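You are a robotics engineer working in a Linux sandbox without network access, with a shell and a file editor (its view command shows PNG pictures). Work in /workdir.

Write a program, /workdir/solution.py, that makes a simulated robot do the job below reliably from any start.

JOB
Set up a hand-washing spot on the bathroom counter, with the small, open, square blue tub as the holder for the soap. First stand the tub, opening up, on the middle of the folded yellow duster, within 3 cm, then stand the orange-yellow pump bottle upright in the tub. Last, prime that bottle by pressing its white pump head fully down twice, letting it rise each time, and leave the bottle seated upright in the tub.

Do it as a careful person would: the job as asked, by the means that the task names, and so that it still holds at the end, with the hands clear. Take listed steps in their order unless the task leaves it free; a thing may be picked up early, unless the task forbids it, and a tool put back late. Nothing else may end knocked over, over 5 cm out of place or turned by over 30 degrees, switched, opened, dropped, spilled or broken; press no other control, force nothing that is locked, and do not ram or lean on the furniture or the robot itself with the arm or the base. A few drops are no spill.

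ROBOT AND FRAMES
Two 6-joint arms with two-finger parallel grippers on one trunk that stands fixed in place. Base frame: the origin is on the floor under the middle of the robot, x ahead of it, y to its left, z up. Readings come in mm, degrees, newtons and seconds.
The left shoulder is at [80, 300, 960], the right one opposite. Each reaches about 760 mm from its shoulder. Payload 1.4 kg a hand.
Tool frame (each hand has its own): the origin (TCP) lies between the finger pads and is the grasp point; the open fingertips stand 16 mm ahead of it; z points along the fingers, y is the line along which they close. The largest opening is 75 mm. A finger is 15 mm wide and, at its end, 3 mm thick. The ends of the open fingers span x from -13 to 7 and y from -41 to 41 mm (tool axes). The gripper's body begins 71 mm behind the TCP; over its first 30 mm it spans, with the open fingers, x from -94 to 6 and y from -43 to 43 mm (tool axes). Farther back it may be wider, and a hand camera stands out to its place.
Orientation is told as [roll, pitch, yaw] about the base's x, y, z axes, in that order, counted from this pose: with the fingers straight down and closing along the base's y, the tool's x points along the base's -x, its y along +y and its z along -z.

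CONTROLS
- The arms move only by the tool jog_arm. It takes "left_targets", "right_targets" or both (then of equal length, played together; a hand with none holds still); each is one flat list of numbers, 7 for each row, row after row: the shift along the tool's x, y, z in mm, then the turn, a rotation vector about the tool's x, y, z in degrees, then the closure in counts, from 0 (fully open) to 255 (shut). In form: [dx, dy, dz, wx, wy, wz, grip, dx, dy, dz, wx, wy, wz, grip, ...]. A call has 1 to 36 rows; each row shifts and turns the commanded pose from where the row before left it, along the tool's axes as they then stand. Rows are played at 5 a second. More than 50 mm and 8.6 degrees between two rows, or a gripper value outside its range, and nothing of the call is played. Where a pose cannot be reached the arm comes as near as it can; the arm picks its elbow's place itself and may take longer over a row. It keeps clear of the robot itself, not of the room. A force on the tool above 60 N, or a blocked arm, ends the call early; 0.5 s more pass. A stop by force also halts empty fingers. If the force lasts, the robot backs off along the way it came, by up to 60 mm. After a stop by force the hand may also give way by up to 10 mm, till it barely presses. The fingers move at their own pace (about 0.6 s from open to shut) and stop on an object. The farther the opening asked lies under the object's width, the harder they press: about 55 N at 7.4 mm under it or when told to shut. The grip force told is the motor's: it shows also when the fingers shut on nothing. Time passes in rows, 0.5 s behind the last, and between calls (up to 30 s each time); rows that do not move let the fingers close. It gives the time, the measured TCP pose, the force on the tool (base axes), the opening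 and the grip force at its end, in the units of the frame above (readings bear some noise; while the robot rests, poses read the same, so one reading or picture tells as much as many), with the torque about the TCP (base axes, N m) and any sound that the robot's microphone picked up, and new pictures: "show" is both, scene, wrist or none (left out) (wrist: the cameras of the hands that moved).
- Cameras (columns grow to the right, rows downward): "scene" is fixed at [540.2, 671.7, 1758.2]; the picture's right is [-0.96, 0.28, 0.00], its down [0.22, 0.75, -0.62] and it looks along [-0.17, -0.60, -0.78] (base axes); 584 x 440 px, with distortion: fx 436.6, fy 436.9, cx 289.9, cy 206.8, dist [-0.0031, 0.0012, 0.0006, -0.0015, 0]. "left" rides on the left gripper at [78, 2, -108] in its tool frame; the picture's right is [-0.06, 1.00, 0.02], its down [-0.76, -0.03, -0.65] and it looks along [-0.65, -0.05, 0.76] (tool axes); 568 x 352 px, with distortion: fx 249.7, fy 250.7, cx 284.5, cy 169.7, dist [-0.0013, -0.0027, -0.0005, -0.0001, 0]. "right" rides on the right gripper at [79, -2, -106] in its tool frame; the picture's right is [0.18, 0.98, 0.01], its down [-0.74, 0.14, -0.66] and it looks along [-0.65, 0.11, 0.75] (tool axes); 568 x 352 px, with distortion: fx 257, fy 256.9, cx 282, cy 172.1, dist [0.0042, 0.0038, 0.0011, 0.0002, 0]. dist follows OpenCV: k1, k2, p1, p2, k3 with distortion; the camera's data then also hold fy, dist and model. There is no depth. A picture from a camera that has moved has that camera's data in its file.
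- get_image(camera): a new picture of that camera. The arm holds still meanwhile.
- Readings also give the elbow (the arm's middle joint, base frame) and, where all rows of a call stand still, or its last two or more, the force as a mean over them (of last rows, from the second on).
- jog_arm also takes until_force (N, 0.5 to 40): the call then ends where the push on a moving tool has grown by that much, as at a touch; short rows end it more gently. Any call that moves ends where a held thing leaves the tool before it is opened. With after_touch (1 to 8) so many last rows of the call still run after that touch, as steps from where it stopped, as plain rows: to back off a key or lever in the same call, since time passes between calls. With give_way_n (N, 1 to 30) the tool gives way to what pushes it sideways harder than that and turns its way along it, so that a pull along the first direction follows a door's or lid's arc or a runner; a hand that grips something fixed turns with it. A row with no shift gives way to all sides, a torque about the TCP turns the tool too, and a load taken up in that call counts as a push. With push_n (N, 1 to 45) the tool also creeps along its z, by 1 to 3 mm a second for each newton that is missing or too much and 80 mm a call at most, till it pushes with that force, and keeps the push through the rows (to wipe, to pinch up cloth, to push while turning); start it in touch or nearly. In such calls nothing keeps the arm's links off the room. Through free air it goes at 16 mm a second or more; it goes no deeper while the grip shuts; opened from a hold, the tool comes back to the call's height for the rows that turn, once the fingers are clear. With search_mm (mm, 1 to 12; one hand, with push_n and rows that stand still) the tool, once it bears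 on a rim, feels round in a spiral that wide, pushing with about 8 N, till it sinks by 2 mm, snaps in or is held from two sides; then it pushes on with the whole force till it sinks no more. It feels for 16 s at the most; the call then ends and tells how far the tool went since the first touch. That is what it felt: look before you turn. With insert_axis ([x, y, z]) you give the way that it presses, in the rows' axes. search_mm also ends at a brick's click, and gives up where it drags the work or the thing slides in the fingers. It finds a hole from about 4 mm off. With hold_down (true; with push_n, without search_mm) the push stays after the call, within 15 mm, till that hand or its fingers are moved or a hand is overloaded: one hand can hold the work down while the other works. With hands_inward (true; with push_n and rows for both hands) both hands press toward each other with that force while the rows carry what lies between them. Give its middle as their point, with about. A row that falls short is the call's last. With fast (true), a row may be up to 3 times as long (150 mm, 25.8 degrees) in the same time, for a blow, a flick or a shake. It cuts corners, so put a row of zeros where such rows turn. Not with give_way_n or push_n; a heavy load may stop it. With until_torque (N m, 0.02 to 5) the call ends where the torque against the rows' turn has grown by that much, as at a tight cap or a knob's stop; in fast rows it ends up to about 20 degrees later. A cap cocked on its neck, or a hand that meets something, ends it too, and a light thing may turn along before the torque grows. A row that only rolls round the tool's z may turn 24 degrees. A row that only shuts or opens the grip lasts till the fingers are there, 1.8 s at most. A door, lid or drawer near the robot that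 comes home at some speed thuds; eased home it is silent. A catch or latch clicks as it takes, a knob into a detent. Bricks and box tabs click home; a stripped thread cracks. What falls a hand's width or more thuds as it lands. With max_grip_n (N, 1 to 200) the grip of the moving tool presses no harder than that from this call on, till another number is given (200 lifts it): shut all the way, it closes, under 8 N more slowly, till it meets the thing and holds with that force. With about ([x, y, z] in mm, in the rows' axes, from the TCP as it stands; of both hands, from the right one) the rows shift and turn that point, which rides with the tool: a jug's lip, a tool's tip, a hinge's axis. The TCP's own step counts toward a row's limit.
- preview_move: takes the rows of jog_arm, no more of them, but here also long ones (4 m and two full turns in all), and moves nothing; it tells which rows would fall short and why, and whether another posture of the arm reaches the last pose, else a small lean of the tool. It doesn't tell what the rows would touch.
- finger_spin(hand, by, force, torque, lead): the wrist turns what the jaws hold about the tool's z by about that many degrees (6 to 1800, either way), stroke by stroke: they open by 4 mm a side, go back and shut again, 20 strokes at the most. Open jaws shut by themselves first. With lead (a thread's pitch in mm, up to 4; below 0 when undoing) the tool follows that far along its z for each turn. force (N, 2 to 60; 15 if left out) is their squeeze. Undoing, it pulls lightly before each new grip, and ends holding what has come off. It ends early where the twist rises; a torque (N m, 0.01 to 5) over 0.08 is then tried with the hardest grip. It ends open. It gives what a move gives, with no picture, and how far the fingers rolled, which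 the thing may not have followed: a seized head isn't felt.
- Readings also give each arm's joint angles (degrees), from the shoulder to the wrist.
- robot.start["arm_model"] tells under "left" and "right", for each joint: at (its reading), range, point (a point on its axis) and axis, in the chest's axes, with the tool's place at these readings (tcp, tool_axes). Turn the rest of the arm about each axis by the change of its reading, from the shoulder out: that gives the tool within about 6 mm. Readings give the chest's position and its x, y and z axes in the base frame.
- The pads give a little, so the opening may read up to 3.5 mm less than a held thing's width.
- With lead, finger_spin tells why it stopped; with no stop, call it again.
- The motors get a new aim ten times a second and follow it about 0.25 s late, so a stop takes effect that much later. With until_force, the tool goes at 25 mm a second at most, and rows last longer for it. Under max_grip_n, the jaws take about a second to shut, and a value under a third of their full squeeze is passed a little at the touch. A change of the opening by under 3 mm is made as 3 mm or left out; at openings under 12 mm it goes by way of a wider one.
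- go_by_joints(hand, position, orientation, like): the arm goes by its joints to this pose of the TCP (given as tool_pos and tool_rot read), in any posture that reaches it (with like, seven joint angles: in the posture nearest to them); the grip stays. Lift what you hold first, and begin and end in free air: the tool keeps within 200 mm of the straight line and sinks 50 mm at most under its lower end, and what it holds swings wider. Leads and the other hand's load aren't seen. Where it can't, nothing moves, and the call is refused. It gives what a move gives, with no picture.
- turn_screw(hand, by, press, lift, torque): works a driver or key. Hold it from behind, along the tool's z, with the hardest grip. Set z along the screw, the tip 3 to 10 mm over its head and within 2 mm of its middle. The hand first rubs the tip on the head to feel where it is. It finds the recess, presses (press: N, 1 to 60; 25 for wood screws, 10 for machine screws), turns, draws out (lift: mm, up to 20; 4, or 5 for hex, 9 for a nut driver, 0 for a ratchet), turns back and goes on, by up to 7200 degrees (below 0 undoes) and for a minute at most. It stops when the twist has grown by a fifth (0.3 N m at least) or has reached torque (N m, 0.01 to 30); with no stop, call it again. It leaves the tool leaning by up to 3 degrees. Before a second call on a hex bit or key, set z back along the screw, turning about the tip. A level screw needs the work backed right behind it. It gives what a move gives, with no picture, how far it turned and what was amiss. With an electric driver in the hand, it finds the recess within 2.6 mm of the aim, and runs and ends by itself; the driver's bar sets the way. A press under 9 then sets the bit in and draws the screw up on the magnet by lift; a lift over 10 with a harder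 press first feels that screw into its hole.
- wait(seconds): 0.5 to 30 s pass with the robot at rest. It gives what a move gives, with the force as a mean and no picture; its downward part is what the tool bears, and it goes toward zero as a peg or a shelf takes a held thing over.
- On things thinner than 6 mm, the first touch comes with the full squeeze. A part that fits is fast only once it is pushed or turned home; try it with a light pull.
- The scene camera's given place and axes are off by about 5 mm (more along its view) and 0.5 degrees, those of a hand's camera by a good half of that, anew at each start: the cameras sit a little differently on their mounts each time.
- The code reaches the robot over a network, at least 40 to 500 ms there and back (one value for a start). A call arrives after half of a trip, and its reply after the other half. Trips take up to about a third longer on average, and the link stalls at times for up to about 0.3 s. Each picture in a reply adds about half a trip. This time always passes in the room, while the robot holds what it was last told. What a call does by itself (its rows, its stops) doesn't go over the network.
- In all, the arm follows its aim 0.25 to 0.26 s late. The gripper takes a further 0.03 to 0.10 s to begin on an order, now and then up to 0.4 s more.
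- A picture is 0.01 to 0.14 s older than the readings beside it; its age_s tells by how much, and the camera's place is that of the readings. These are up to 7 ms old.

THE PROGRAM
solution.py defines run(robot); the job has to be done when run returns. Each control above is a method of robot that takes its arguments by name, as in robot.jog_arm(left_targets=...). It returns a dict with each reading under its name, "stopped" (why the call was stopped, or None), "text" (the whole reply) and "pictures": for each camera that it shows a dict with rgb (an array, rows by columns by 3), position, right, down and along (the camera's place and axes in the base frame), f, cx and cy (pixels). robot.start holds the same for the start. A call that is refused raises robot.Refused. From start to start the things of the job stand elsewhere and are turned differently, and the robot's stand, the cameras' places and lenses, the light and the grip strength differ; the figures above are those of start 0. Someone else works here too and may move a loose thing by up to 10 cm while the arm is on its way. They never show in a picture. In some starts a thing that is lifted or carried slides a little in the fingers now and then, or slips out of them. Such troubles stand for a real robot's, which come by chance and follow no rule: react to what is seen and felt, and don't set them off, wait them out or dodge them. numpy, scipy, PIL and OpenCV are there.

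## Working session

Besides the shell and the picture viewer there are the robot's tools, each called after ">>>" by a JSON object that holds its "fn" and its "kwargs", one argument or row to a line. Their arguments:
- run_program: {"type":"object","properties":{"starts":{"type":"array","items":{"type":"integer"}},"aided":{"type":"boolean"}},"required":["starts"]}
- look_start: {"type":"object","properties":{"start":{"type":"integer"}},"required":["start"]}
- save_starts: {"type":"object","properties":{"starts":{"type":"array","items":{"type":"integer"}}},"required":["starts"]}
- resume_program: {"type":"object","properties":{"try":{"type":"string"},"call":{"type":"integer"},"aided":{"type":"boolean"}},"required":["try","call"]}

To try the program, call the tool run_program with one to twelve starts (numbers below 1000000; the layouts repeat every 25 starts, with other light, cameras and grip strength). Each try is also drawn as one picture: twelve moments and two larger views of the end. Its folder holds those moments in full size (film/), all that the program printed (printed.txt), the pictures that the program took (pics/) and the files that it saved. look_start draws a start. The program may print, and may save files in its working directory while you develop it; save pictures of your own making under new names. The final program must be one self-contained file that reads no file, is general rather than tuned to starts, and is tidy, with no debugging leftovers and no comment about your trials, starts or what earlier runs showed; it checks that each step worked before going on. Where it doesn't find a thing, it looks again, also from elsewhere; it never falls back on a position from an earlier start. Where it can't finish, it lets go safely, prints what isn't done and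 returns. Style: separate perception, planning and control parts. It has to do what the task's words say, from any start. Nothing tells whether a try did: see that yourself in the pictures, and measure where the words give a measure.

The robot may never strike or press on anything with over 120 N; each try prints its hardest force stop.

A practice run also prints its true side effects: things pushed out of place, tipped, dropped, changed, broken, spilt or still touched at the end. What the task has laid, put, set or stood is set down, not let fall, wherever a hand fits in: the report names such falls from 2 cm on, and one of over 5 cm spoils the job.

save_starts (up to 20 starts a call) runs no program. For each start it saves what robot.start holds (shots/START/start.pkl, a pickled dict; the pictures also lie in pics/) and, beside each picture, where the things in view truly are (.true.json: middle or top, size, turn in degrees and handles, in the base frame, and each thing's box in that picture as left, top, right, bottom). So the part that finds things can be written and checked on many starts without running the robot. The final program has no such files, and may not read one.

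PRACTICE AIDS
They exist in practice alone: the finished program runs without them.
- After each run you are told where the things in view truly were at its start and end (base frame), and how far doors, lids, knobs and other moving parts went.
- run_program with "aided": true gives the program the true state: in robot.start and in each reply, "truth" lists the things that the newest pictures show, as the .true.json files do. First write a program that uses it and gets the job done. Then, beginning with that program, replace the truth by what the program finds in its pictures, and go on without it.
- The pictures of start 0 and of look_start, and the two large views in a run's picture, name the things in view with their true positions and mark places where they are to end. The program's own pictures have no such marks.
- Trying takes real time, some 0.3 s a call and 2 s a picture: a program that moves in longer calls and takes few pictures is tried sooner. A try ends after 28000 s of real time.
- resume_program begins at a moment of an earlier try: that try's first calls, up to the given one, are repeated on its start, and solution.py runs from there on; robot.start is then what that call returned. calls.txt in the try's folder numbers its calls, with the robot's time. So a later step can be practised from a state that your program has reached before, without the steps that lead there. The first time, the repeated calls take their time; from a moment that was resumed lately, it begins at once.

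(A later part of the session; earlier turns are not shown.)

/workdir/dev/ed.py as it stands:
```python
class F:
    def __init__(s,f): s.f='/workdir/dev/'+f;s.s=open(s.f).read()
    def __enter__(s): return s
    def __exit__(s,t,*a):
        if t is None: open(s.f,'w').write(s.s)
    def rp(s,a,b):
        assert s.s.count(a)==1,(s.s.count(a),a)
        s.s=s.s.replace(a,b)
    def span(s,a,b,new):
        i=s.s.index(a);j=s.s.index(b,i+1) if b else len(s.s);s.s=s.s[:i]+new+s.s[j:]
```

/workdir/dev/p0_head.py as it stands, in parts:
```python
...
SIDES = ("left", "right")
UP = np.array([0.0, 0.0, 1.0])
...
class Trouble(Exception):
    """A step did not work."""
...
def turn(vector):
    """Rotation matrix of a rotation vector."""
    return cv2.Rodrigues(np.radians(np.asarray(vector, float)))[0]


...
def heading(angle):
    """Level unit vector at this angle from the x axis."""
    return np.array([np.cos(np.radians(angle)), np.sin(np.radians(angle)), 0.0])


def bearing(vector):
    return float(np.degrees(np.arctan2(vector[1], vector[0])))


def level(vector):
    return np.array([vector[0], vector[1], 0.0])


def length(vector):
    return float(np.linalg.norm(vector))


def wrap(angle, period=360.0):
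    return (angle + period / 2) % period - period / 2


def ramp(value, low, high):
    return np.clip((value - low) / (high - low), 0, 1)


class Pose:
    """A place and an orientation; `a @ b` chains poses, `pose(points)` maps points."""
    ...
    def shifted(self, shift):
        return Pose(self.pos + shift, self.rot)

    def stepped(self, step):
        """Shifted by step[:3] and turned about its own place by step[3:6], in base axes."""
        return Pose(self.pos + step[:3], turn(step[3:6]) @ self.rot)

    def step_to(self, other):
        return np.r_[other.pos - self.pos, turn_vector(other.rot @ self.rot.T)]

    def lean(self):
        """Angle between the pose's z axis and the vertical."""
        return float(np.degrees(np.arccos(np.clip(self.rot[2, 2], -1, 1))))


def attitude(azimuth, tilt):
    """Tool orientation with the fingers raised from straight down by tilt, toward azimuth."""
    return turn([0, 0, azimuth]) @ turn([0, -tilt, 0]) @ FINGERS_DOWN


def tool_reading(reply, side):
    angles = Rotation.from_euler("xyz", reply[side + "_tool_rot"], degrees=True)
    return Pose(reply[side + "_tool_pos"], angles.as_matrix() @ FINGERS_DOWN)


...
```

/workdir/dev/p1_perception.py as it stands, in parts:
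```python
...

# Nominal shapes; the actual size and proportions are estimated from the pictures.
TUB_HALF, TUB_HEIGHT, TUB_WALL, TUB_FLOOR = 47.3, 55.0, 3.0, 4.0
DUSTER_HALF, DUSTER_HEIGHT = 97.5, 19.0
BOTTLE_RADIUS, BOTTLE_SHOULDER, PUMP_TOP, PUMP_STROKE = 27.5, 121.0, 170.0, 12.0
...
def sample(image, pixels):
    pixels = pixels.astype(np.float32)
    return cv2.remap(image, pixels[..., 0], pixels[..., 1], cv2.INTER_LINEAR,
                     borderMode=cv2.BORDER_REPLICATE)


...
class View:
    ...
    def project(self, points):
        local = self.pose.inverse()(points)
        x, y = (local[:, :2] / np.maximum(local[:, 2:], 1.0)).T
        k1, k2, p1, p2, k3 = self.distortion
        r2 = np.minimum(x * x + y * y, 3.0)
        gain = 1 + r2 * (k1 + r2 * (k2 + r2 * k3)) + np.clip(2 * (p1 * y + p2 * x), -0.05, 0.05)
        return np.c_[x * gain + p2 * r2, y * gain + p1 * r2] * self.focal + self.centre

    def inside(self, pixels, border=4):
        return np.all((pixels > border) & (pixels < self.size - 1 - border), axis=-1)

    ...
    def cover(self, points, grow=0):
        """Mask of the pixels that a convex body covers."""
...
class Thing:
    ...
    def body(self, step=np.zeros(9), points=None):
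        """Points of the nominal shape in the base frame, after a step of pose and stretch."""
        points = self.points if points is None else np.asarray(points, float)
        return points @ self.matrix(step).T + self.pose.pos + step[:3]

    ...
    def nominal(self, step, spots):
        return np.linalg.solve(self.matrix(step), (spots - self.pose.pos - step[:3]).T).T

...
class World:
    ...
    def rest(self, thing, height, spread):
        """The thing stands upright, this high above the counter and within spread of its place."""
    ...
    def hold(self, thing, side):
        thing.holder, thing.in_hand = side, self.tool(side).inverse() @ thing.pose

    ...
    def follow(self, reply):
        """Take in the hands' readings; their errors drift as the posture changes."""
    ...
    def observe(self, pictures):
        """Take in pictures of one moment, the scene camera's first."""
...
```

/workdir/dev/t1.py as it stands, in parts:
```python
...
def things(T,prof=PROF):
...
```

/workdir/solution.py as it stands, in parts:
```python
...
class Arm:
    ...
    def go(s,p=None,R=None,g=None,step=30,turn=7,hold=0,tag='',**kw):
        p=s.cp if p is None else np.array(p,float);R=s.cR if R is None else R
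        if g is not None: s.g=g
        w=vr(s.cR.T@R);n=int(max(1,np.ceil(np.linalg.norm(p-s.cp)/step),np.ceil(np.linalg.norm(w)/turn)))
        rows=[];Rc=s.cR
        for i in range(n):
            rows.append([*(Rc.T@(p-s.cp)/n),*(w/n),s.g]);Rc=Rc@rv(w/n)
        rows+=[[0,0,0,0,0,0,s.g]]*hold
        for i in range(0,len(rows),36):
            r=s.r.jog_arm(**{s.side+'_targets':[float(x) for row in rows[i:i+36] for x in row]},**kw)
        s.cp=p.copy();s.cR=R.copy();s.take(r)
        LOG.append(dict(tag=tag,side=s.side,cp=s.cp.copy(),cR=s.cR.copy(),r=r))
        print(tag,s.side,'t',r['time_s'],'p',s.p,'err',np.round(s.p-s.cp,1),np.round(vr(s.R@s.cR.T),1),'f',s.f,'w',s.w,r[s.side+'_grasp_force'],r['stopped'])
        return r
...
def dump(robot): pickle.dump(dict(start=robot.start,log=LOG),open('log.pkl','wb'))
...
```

```bash
cd /workdir/dev; python3 - <<'E'
from ed import F
with F('p0_head.py') as f:
    f.rp("from scipy.spatial.transform","from scipy.spatial import cKDTree\nfrom scipy.spatial.transform")
with F('p1_perception.py') as f:
    f.rp('class World:','''class Clutter:
    """A height map of whatever else stands on the counter, carved down by every view."""

    CELL = 8.0

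    def __init__(self):
        x, y = np.meshgrid(np.arange(420, 820, self.CELL), np.arange(-560, 560, self.CELL))
        self.ground = np.stack([x, y, 0 * x], axis=-1)
        self.height = np.full(x.shape, np.inf)
        self.tree = None

    def carve(self, view, counter, things):
        known = np.maximum.reduce([view.gripper] + [view.cover(thing.body(), 3) for thing in things])
        occupied = np.maximum(ramp(view.tint, 0.1, 0.18), known)
        heights = np.arange(4, 130, self.CELL)
        points = (self.ground.reshape(-1, 1, 3) + np.outer(counter + heights, UP)).reshape(-1, 3)
        pixels = view.project(points).reshape(-1, len(heights), 2)
        solid = (sample(occupied, pixels) > 0.5) | ~view.inside(pixels)
        height = np.cumprod(solid, axis=1).sum(1) * self.CELL
        ahead = view.pose.inverse()(points[::len(heights)])[:, 2] > 20
        seen = ahead & view.inside(pixels[:, 0]) & (sample(known, pixels[:, :1])[:, 0] < 0.3)
        self.height = np.minimum(self.height, np.where(seen, height, np.inf).reshape(self.height.shape))
        self.tree = None

    def distance(self, points, counter):
        if self.tree is None:
            height = np.float32(np.where(np.isfinite(self.height), self.height, 0))
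            height = cv2.morphologyEx(height, cv2.MORPH_OPEN, cv2.getStructuringElement(cv2.MORPH_CROSS, (3, 3)))
            layers = [self.ground[height > z] + z * UP for z in np.arange(4, 130, self.CELL)]
            self.tree = cKDTree(np.concatenate(layers + [-1e4 * UP[None]]))
        return self.tree.query(points - counter * UP, distance_upper_bound=90)[0] - self.CELL / 2


class World:''')
    f.rp("        self.views = {}\n","        self.views = {}\n        self.clutter = Clutter()\n")
    f.rp("    def hidden(self",'''    def map_clutter(self):
        """Draw the clutter map afresh from each camera's newest picture."""
        self.clutter = Clutter()
        for view in self.views.values():
            self.clutter.carve(view, self.counter, [thing for thing in self.things if thing.found])

    def hidden(self''')
E
cat > p2_planning.py <<'E'
# ======================================================================================
# Planning
# ======================================================================================

WIDE_OPEN, WALL_OPENING = 75.0, 34.0
WALL_GRIP_HEIGHT, BOTTLE_GRIP_HEIGHT = 37.0, 86.0


class Kinematics:
    """One arm's joint model, as told at the start."""

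    JOINTS = [0, 1, 3, 4, 5, 6]
    LEAST_ELBOW_BEND = 33.0

    def __init__(self, start, side):
        model = start["arm_model"][side]
        chest = Pose(start["chest position"], np.array(start["chest axes"]).T)
        self.home = np.array(model["at"])[self.JOINTS]
        self.low, self.high = (np.array(model["range"])[self.JOINTS] + [4, -4]).T
        self.low[2] = self.LEAST_ELBOW_BEND
        self.points = chest(np.array(model["point"])[self.JOINTS])
        axes = np.array(model["axis"])[self.JOINTS] @ chest.rot.T
        self.axes = axes / np.linalg.norm(axes, axis=1, keepdims=True)
        self.tool = chest @ Pose(model["tcp"], Rotation.from_matrix(np.array(model["tool_axes"]).T).as_matrix())

    def forward(self, joints):
        """The tool's pose, and how it steps per degree of each joint."""
        link, points, axes = Pose(), [], []
        for point, axis, angle in zip(self.points, self.axes, joints - self.home):
            points.append(link(point))
            axes.append(link.rot @ axis)
            rotation = turn(axis * angle)
            link = link @ Pose(point - rotation @ point, rotation)
        tool = link @ self.tool
        return tool, np.c_[np.radians(np.cross(axes, tool.pos - np.array(points))), axes].T

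    def inverse(self, target, guess=None):
        """Joint angles that reach the target, or None."""
        joints = self.home if guess is None else guess
        scale = np.array([1, 1, 1, 4, 4, 4.0])
        for _ in range(16):
            tool, jacobian = self.forward(joints)
            miss, jacobian = scale * tool.step_to(target), scale[:, None] * jacobian
            if length(miss) < 0.5:
                return joints
            change = np.linalg.solve(jacobian.T @ jacobian + 0.02 * np.eye(6), jacobian.T @ miss)
            joints = np.clip(joints + change * min(1, 25 / np.abs(change).max()), self.low, self.high)
        return None

    def azimuth(self, point):
        return bearing(point - self.points[0])


def hand_spheres(opening):
    """The hand as spheres (x, y, z, radius) in the tool frame: fingers, body, wrist and camera."""
    finger = [(3, 1, 13, 3), (-4, 1, 12, 3), (2, 2, 2, 4), (-7, 2, 0, 4), (1, 4, -12, 5), (-11, 4, -16, 5),
              (0, 7, -28, 7), (-20, 6, -34, 6), (-2, 10, -46, 9), (-30, 8, -50, 8),
              (-3, 11, -64, 10), (-30, 11, -66, 10), (-55, 10, -66, 10), (-80, 10, -70, 10)]
    spheres = [(x, sign * (opening / 2 + y), z, r) for x, y, z, r in finger for sign in (-1, 1)]
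    spheres += [(x, y, -86, 15) for x in (-9, -32, -56, -79) for y in (-32, 0, 32)]
    spheres += [(-44, 0, z, 36) for z in (-120, -150, -180)] + [(-60, 0, -215, 50)]
    spheres += [(x, 0, -130, 8) for x in (10, 35, 60)] + [(90, 0, -119, 19)]
    return np.array(spheres, float)


def box_distance(points, half, height):
    beyond = np.abs(points - height / 2 * UP) - [half, half, height / 2]
    return np.linalg.norm(np.maximum(beyond, 0), axis=1) + np.minimum(beyond.max(1), 0)


def cylinder_distance(points, radius, bottom, top):
    beyond = np.c_[np.hypot(points[:, 0], points[:, 1]) - radius,
                   np.maximum(bottom - points[:, 2], points[:, 2] - top)]
    return np.linalg.norm(np.maximum(beyond, 0), axis=1) + np.minimum(beyond.max(1), 0)


def thing_distance(thing, points):
    """Distance of points from a thing; the pump's nozzle counts as pointing every way."""
    local = thing.nominal(np.zeros(9), points)
    if thing.name == "duster":
        return box_distance(local, DUSTER_HALF, DUSTER_HEIGHT)
    if thing.name == "tub":
        hollow = box_distance(local - TUB_FLOOR * UP, TUB_HALF - TUB_WALL, 500)
        return np.maximum(box_distance(local, TUB_HALF, TUB_HEIGHT), -hollow)
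    return np.minimum.reduce([cylinder_distance(local, BOTTLE_RADIUS, 0, BOTTLE_SHOULDER - 4),
                              cylinder_distance(local, 12, 0, PUMP_TOP),
                              cylinder_distance(local, 35, PUMP_TOP - 12, PUMP_TOP)])


def between(start, end, shift=20.0, angle=6.0):
    """Evenly spaced poses on the straight way from start (left out) to end."""
    step = start.step_to(end)
    count = max(1, int(np.ceil(max(length(step[:3]) / shift, length(step[3:]) / angle))))
    return [start.stepped(step * (i + 1) / count) for i in range(count)]


class Grasp:
    """A way to take a thing: the tub by the middle of a wall, the bottle round its body.
    The hand's poses follow the thing's newest estimate."""

    def __init__(self, thing, side, azimuth, tilt, wall=0):
        self.thing, self.side, self.azimuth, self.tilt, self.wall = thing, side, azimuth, tilt, wall
        self.opening = WALL_OPENING if wall else WIDE_OPEN

    def pose(self):
        thing = self.thing
        if not self.wall:
            return Pose(thing.pose(BOTTLE_GRIP_HEIGHT * UP), attitude(self.azimuth, self.tilt))
        yaw = bearing(thing.pose.rot[:, 0])
        azimuth = self.azimuth + wrap(yaw - self.azimuth, 90)
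        spot = (TUB_HALF - TUB_WALL / 2) * heading(azimuth - yaw + 90 * self.wall) + WALL_GRIP_HEIGHT * UP
        return Pose(thing.body(points=spot), attitude(azimuth, self.tilt))

    def approach(self, pose):
        """A look-out pose, a pose just clear of the thing, and pose itself."""
        back = -heading(bearing(pose.rot[:, 1]) - 90)
        offsets = ((70, 75), (12, 48)) if self.wall else ((115, 25), (62, 8))
        return [pose.shifted(away * back + up * UP) for away, up in offsets] + [pose]


class Planner:
    """Chooses grasps, places and routes that the arms reach and that keep clear of things."""

    def __init__(self, start, world):
        self.world = world
        self.arms = {side: Kinematics(start, side) for side in SIDES}

    def joints(self, side, pose, guess=None):
        return self.arms[side].inverse(pose @ self.world.error[side].inverse(), guess)

    def reaches(self, side, poses):
        joints = None
        for pose in poses:
            joints = self.joints(side, pose, joints)
            if joints is None:
                return False
        return True

    def distance(self, points, ignore=()):
        """Distance of points from the things and the clutter."""
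        world = self.world
        gaps = [thing_distance(thing, points) for thing in world.things if thing.found and thing not in ignore]
        return np.minimum.reduce(gaps + [world.clutter.distance(points, world.counter)])

    def clearance(self, side, poses, opening, ignore=()):
        """Least gap that the hand and its load keep at each of these poses."""
        world, spheres = self.world, hand_spheres(opening)
        for thing in world.things:
            if thing.holder == side:
                outer = thing.points[:: max(1, len(thing.points) // 70)]
                load = thing.in_hand(np.r_[outer, outer * [1, 1, 0.5]])
                spheres, ignore = np.r_[spheres, np.c_[load, np.full(len(load), 3)]], (*ignore, thing)
        points = np.concatenate([pose(spheres[:, :3]) for pose in poses])
        other_hand = world.tool(SIDES[side == "left"])([-30, 0, -90])
        shoulder = self.arms[side].points[1]
        gaps = np.minimum.reduce([self.distance(points, ignore), points[:, 2] - world.counter + 6,
                                  np.linalg.norm(points - other_hand, axis=1) - 125,
                                  (points - shoulder)[:, [0, 2]].max(1) - 60])
        return (gaps.reshape(len(poses), -1) - spheres[:, 3]).min(1)

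    def park_pose(self, side):
        """Drawn back to the side, out of the scene camera's way, looking over the counter."""
        sign = 1 if side == "left" else -1
        shoulder = self.arms[side].points[1]
        return Pose(shoulder + [170, sign * 130, 90], attitude(-sign * 25, 22))

    def route(self, side, goal, opening):
        """Via poses, ending with goal, of a short and low way that keeps clear of everything."""
        start = self.world.tool(side)
        loaded = any(thing.holder == side for thing in self.world.things)
        middle = start.stepped(start.step_to(goal) / 2)
        options = [(0, [goal])]
        for back, up in itertools.product((0, 30, 60, 90, 120, 160), (0, 30, 70, 120, 180)):
            shift, price = np.array([-back, 0, up]), back + (2 if loaded else 0.8) * up
            first, second, third = (pose.shifted(shift) for pose in (start, middle, goal))
            options += [(price + 1, [second, goal]), (1.3 * price + 2, [first, goal]),
                        (1.3 * price + 2, [third, goal]), (1.5 * price + 3, [first, third, goal])]
        at_ends = self.clearance(side, [start, goal], opening)
        best, least = None, np.inf
        for price, vias in sorted(options, key=lambda option: option[0]):
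            if price >= least:
                break
            poses = [pose for a, b in zip([start] + vias, vias) for pose in between(a, b)]
            places = np.array([pose.pos for pose in poses])
            wanted = np.minimum.reduce([gap - 2 + 0.2 * np.linalg.norm(places - end.pos, axis=1)
                                        for gap, end in zip(at_ends, (start, goal))])
            gaps = self.clearance(side, poses, opening)
            price += 40 * max(0, (np.minimum(wanted, 24) - gaps).max())
            if price < least and (gaps > np.minimum(wanted - 6, 3)).all() and self.reaches(side, poses):
                best, least = vias, price
        if best is None:
            raise Trouble(f"no clear way for the {side} hand")
        return best

    def grasps(self, thing, side):
        """Feasible grasps of the thing where it stands, as (price, grasp), cheapest first."""
        radial = self.arms[side].azimuth(thing.pose.pos)
        if thing is self.world.tub:
            along = wrap(bearing(thing.pose.rot[:, 0]) - radial, 90)
            swings = [swing for swing in (along - 90, along, along + 90) if abs(swing) < 65]
            options = [Grasp(thing, side, radial + swing, tilt, wall)
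                       for swing in swings for tilt in (25, 35, 43, 50) for wall in (-1, 1)]
        else:
            options = [Grasp(thing, side, radial + swing, 69) for swing in range(-60, 61, 10)]
        priced = []
        for grasp in options:
            poses = grasp.approach(grasp.pose())
            gap = self.clearance(side, poses, grasp.opening, ignore=(thing,)).min()
            if gap > 2 and self.reaches(side, poses + [poses[-1].shifted(self.reserve(thing, radial))]):
                price = 0.3 * abs(grasp.azimuth - radial) + 0.5 * grasp.tilt + 4 * max(0, 25 - gap)
                priced.append((price, grasp))
        return sorted(priced, key=lambda option: option[0])

    def reserve(self, thing, azimuth):
        """A shift up and outward that the arm must still manage at a grasp or a release."""
        return 12 * heading(azimuth) + (40 if thing is self.world.tub else 80) * UP

    def release_pose(self, in_hand, spot, azimuth):
        """Tool pose, facing azimuth, that stands a thing held like this upright on the spot."""
        hand = in_hand.inverse()
        return Pose(spot, turn([0, 0, azimuth + 90 - bearing(hand.rot[:, 1])])) @ hand

    def release(self, grasp, spot):
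        """The cheapest azimuth at which the hand can leave the thing on the spot, as (price, azimuth)."""
        thing, side = grasp.thing, grasp.side
        in_hand = grasp.pose().inverse() @ thing.pose
        radial = self.arms[side].azimuth(spot)
        options = []
        for swing in range(-50, 51, 10):
            poses = grasp.approach(self.release_pose(in_hand, spot, radial + swing))
            gap = self.clearance(side, poses, grasp.opening, ignore=(thing,)).min()
            if gap > 2:
                options.append((0.3 * abs(swing) + 4 * max(0, 20 - gap), radial + swing, poses))
        for price, azimuth, poses in sorted(options, key=lambda option: option[0]):
            if self.reaches(side, [poses[-1].shifted(self.reserve(thing, radial))] + poses):
                return price, azimuth
        return np.inf, None

    def direct_transfer(self, thing, spot, grasps):
        best = (np.inf, None, None)
        for price, grasp in grasps:
            if price < best[0]:
                more, azimuth = self.release(grasp, spot)
                best = min(best, (price + more, grasp, azimuth), key=lambda option: option[0])
        return best

    def transfer(self, thing, spot):
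        """The next leg of bringing the thing to the spot, as (grasp, place, azimuth). The place is
        None for the spot itself, else a free place on the counter where the other hand can take over."""
        grasps = {side: self.grasps(thing, side) for side in SIDES}
        least, grasp, azimuth = self.direct_transfer(thing, spot, grasps["left"] + grasps["right"])
        best = (grasp, None, azimuth)
        taker = min(SIDES, key=lambda side: length(spot - self.arms[side].points[0]))
        for price, place in self.relay_places(thing, spot, taker):
            if price < least:
                more, grasp, azimuth = self.direct_transfer(thing, place, grasps[SIDES[taker == "left"]])
                if price + more < least:
                    least, best = price, (grasp, place, azimuth)
        if best[0] is None:
            raise Trouble(f"no hand can bring the {thing.name} there")
        return best

    def relay_places(self, thing, spot, taker):
        """Free places between the thing and the spot, hence on the counter, as (price, place)."""
        way = level(spot - thing.pose.pos)
        rim = np.hypot(thing.points[:, 0], thing.points[:, 1]).max()
        shoulder = self.arms[taker].points[0]
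        farthest = min(640, length(level(thing.pose.pos - shoulder)) - 25)
        places = []
        for along, behind in itertools.product(np.arange(40, length(way), 20), (-15, 0, 20, 40)):
            place = level(thing.pose.pos) + way * along / length(way) + [behind, 0, self.world.counter]
            gap = self.distance(place + np.outer((5, 30, 55), UP), ignore=(thing,)).min() - rim
            reach = length(level(place - shoulder))
            if gap > 0 and reach < farthest:
                places.append((60 + 2 * max(0, 35 - gap) + 0.5 * max(0, reach - 580) + 0.05 * along
                               + 0.3 * abs(behind), place))
        return sorted(places, key=lambda option: option[0])[:25]


E
cat > p3_control.py <<'E'
# ======================================================================================
# Control
# ======================================================================================

class Arm:
    """Moves one hand to true poses. The joints are soft, so the commanded pose (aim) is kept
    apart from the pose that is read."""

    MOST_ROWS = 36

    def __init__(self, robot, side, world, planner):
        self.robot, self.side, self.world, self.planner = robot, side, world, planner
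        self.reply = robot.start
        self.aim = tool_reading(robot.start, side)
        self.opening = WIDE_OPEN

    @property
    def pose(self):
        return self.world.tool(self.side)

    def reading(self, name):
        return np.array(self.reply[f"{self.side}_{name}"])

    def play(self, aims, **options):
        """Command these poses, one per row."""
        closure = round(255 * (1 - self.opening / WIDE_OPEN))
        for first in range(0, len(aims), self.MOST_ROWS):
            rows, last = [], self.aim
            for aim in aims[first:first + self.MOST_ROWS]:
                rows += [*Pose().step_to(last.inverse() @ aim).tolist(), closure]
                last = aim
            try:
                self.reply = self.robot.jog_arm(**{self.side + "_targets": rows}, **options)
            except self.robot.Refused as refusal:
                raise Trouble(f"a move was refused: {refusal}") from refusal
            self.aim = last
            self.world.follow(self.reply)
            if self.reply["stopped"] or "out of reach" in self.reply["text"]:
                self.aim = self.world.told[self.side]
                raise Trouble(f"the {self.side} hand stopped: {self.reply['stopped'] or 'out of reach'}")

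    def aim_for(self, pose):
        return pose @ self.world.error[self.side].inverse()

    def move(self, vias, speed=130.0):
        """Go straight from via to via, easing in and out; speed is in mm/s."""
        corners = [self.aim] + [self.aim_for(pose) for pose in vias]
        fine = [pose for a, b in zip(corners, corners[1:]) for pose in between(a, b, speed / 20, 1.5)]
        aims, at = [], -1
        while at < len(fine) - 1:
            at += min(4, len(aims) + 1, (len(fine) - at) // 2)
            aims.append(fine[at])
        self.play(aims)

    def travel(self, goal, speed=130.0):
        opening = max(self.opening, self.world.opening[self.side])
        self.move(self.planner.route(self.side, goal, opening), speed)

    def nudge(self, step, speed=40.0):
        self.play(between(self.aim, self.aim.stepped(step), speed / 5))

    def settle(self, goal, tolerance=2.0):
        """Work off the lag that friction and load leave."""
        for _ in range(5):
            miss = self.pose.step_to(goal)
            if length(miss[:3]) < tolerance:
                return
            if length(self.aim.pos + miss[:3] - self.aim_for(goal).pos) > 35:
                raise Trouble(f"the {self.side} hand is held back")
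            self.nudge(miss)

    def grip(self, opening, **options):
        self.opening = opening
        self.play([self.aim] * 2, **options)
        return float(self.reading("width"))

    def lower_onto(self, goal):
        """Sink toward goal in small steps until the load bears on something."""
        self.play(between(self.aim, self.aim.stepped(self.pose.step_to(goal.shifted(9 * UP))), 8))
        stalls = 0
        for _ in range(12):
            before = self.pose.pos[2]
            drift = np.clip(level(goal.pos - self.pose.pos), -2, 2) * (stalls == 0)
            self.nudge(np.r_[drift - 4 * UP, 0, 0, 0])
            stalls = stalls + 1 if before - self.pose.pos[2] < 1.5 else 0
            if stalls >= (2 if self.pose.pos[2] < goal.pos[2] + 7 else 5):
                break
        return self.pose.pos[2] - goal.pos[2]


class Job:
    """The steps of the job, each checked before the next."""

    def __init__(self, robot):
        self.robot = robot
        self.world = World(robot.start)
        self.planner = Planner(robot.start, self.world)
        self.arms = {side: Arm(robot, side, self.world, self.planner) for side in SIDES}

    def look(self, *sides):
        """Update the world from the scene camera and these hands' cameras."""
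        pictures = {}
        for camera in ("scene", *sides):
            pictures.update(self.robot.get_image(camera=camera)["pictures"])
        self.world.observe(pictures)

    def park(self, side):
        arm, goal = self.arms[side], self.planner.park_pose(side)
        if length(arm.pose.pos - goal.pos) > 30:
            arm.travel(goal, 170)

    def survey(self):
        self.world.observe({"scene": self.robot.start["pictures"]["scene"]})
        for side, arm in self.arms.items():
            arm.move([arm.pose.shifted(100 * UP), self.planner.park_pose(side)])
        self.look(*SIDES)
        self.world.map_clutter()

    def pick(self, grasp):
        thing, arm = grasp.thing, self.arms[grasp.side]
        planned = thing.pose.pos
        for stage in range(3):
            goal = grasp.approach(grasp.pose())[stage]
            if stage == 0:
                arm.opening = WIDE_OPEN
                arm.travel(goal, 170)
            else:
                if arm.opening != grasp.opening:
                    arm.grip(grasp.opening)
                arm.move([goal], 80)
                arm.settle(goal, 3)
            self.look(arm.side)
            if not thing.seen_by or length(level(thing.pose.pos - planned)) > (25, 12, 8)[stage]:
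                raise Trouble(f"the {thing.name} is not where it was")
            planned = thing.pose.pos
        arm.settle(grasp.pose())
        width = arm.grip(0)
        self.world.hold(thing, arm.side)
        lifted = arm.pose.shifted(45 * UP)
        arm.move([lifted], 80)
        self.look(arm.side)

    def put(self, grasp, spot, azimuth, headroom):
        thing, arm = grasp.thing, self.arms[grasp.side]

        def goal():
            return self.planner.release_pose(thing.in_hand, spot(), azimuth)

        arm.travel(goal().shifted((headroom + 12) * UP))
        for _ in range(3):
            self.look(*SIDES)
            if length(level(thing.pose.pos - spot())) < 3 and thing.pose.lean() < 2:
                break
            arm.settle(goal().shifted(headroom * UP))
        above = arm.lower_onto(goal())
        arm.grip(grasp.opening)
        self.world.rest(thing, spot()[2] - self.world.counter, 3)
        arm.move(grasp.approach(arm.pose)[1::-1], 80)
        self.look(*SIDES)

    def bring(self, thing, spot, headroom):
        for _ in range(2):
            grasp, relay, azimuth = self.planner.transfer(thing, spot())
            self.park(SIDES[grasp.side == "left"])
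            self.pick(grasp)
            if relay is None:
                self.put(grasp, spot, azimuth, headroom)
                return
            self.put(grasp, lambda: level(relay) + self.world.counter * UP, azimuth, 22)

    def do(self):
        world = self.world
        self.survey()
        self.bring(world.tub, lambda: world.duster.pose(DUSTER_HEIGHT * UP), 22)
        self.bring(world.bottle, lambda: world.tub.pose(TUB_FLOOR * UP), 68)


def run(robot):
    Job(robot).do()
E
cat > tail.py <<'E'


# ---- development hooks
import pickle, time, traceback
np.set_printoptions(precision=1, suppress=True, linewidth=250)
_N={'tub':'detergent cup','bottle':'hand wash pump bottle','duster':'folded duster'}
_LOG=[];_T={};_OUT=[]
def note(*a): _OUT.append(f'[{len(_LOG)}] '+' '.join(str(x) for x in a))
class _Rec:
    def __init__(s,r): s.r=r;s.start=r.start;s.Refused=r.Refused
    def __getattr__(s,n):
        def f(**k):
            r=getattr(s.r,n)(**k);_LOG.append((n,k,r));_T.update({x['name']:x for x in r.get('truth') or []})
            for key in r:
                if 'sound' in key or 'hear' in key or 'reach' in key: note('!!',key,r[key])
            if r.get('stopped'): note('!! stopped',r['stopped'])
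            return r
        return f
def _hook(cls,name,after=None,before=None):
    if not hasattr(cls,name): return
    o=getattr(cls,name)
    def f(s,*a,**k):
        if before: before(s,*a,**k)
        try: r=o(s,*a,**k)
        except Trouble as e:
            if not hasattr(e,'n'): e.n=1;note('TROUBLE in',name,e)
            raise
        if after: after(s,r,*a,**k)
        return r
    setattr(cls,name,f)
def _obs(w,r,p):
    o=f'  see z{w.counter:.0f}'
    for t in w.things:
        c=t.pose(t.points[:,2].max()/2*UP if t.name!='bottle' else 68*UP);o+=f" | {t.name[0]} {''.join(sorted(c[0] for c in t.seen_by)):3} {c.round().astype(int)} l{t.pose.lean():.1f}"
        if _N[t.name] in _T: x=_T[_N[t.name]];o+=f" e{(c-x['centre']).round().astype(int)} L{x.get('tilt','')}"
    note(o)
def _arm(n): return lambda a,r,*x,**k: note(' ',n,a.side[0],a.pose.pos,'lag',a.world.told[a.side].pos-a.aim.pos,'f',a.reading('wrist_force'),'w',a.reading('width'),'' if r is None else np.round(r,1),'t',a.reply['time_s'])
_hook(World,'observe',_obs)
_hook(World,'loosen',lambda w,r,t:note('  loosen',t.name) if t.found else 0)
for _n in('move','settle','grip','lower_onto'): _hook(Arm,_n,_arm(_n))
_hook(Planner,'route',lambda p,r,*a,**k:note('  route',[x.pos.round().tolist() for x in r]) if len(r)>1 else 0)
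_hook(Planner,'transfer',lambda p,r,*a:note('transfer',r[0].thing.name,r[0].side,round(r[0].azimuth),r[0].tilt,r[0].wall,r[1],round(r[2])))
for _n in('pick','put','park','prime','stroke','recover','search'): _hook(Job,_n,before=(lambda n:lambda *a,**k:note(n))(_n))
_run=run
def run(robot):
    t=time.process_time()
    try: _run(_Rec(robot))
    except Exception: note(traceback.format_exc());print('CRASH',traceback.format_exc()[-300:])
    finally:
        note('cpu',time.process_time()-t)
        open('notes.txt','w').write('\n'.join(_OUT)+'\n');pickle.dump((robot.start,_LOG),open('log.pkl','wb'))
E
cat > build.sh <<'E'
cd /workdir/dev; cat p0_head.py p1_perception.py p2_planning.py p3_control.py "$@" > ../solution.py
E
sh build.sh tail.py; cat > t7.py <<'E'
import pickle,glob,time,json,sys
exec(open('p0_head.py').read()+open('p1_perception.py').read()+open('p2_planning.py').read())
np.set_printoptions(precision=0,suppress=True,linewidth=220)
for i in range(15):
    s=pickle.load(open(f'../shots/{i}/start.pkl','rb'))
    w=World(s);w.observe({'scene':s['pictures']['scene']});p=Planner(s,w)
    for k in SIDES: w.told[k]=p.park_pose(k)
    if i==0: print(p.joints('left',p.park_pose('left')))
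    o=[]
    for th,spot in((w.tub,w.duster.pose(19*UP)),(w.bottle,w.duster.pose(23*UP))):
      for n in range(2):
        t=time.time()
        try: g,r,a=p.transfer(th,spot)
        except Trouble as e: o.append(str(e));break
        o.append(f'{g.side[0]} {g.azimuth-p.arms[g.side].azimuth(th.pose.pos):.0f} {g.tilt} {g.wall} {r} {time.time()-t:.1f}s')
        ih=g.pose().inverse()@th.pose;th.pose=p.release_pose(ih,spot if r is None else r,a)@ih
        if r is None: break
    print(i,' | '.join(o))
E
python3 t7.py
```

```text
[-39. -12.  98.  84.  70. -62.]
0 r 30 25 -1 [ 471. -109.  886.] 0.6s | l -20 43 -1 None 0.3s | l 0 69 0 None 0.1s
1 r 17 43 -1 [552.  10. 867.] 0.3s | l -27 35 -1 None 0.2s | l 20 69 0 None 0.1s
2 r -8 35 1 [492.  50. 859.] 0.4s | l -21 25 1 None 0.1s | l 0 69 0 None 0.1s
3 r -20 25 -1 [488. -79. 876.] 0.3s | l -21 35 -1 None 0.2s | l 10 69 0 None 0.1s
4 no hand can bring the tub there | r 0 69 0 None 0.1s
5 r 32 25 -1 [ 463. -122.  865.] 0.6s | l -20 35 -1 None 0.2s | l 0 69 0 None 0.1s
6 l 40 43 1 None 0.4s | r 0 69 0 None 0.1s
7 r -34 35 -1 None 0.2s | r 0 69 0 None 0.1s
8 r -39 25 -1 [ 475. -125.  876.] 0.6s | l -21 43 -1 None 0.3s | r 0 69 0 None 0.1s
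9 r -46 25 -1 [524. -75. 867.] 0.4s | l -25 43 -1 None 0.3s | l 0 69 0 None 0.1s
10 r 15 25 -1 [ 506. -141.  858.] 0.3s | l -26 50 -1 None 0.3s | l 0 69 0 None 0.1s
11 r -5 25 -1 [502. -77. 870.] 0.3s | l -23 35 -1 None 0.2s | l 0 69 0 None 0.1s
12 r -9 25 -1 [ 454. -123.  890.] 0.3s | l -19 43 -1 None 0.3s | l 10 69 0 None 0.2s
13 r -9 50 1 None 0.2s | r 0 69 0 None 0.1s
14 r -20 25 -1 [516. -85. 874.] 0.3s | l -25 43 -1 None 0.3s | l 0 69 0 None 0.1s
```

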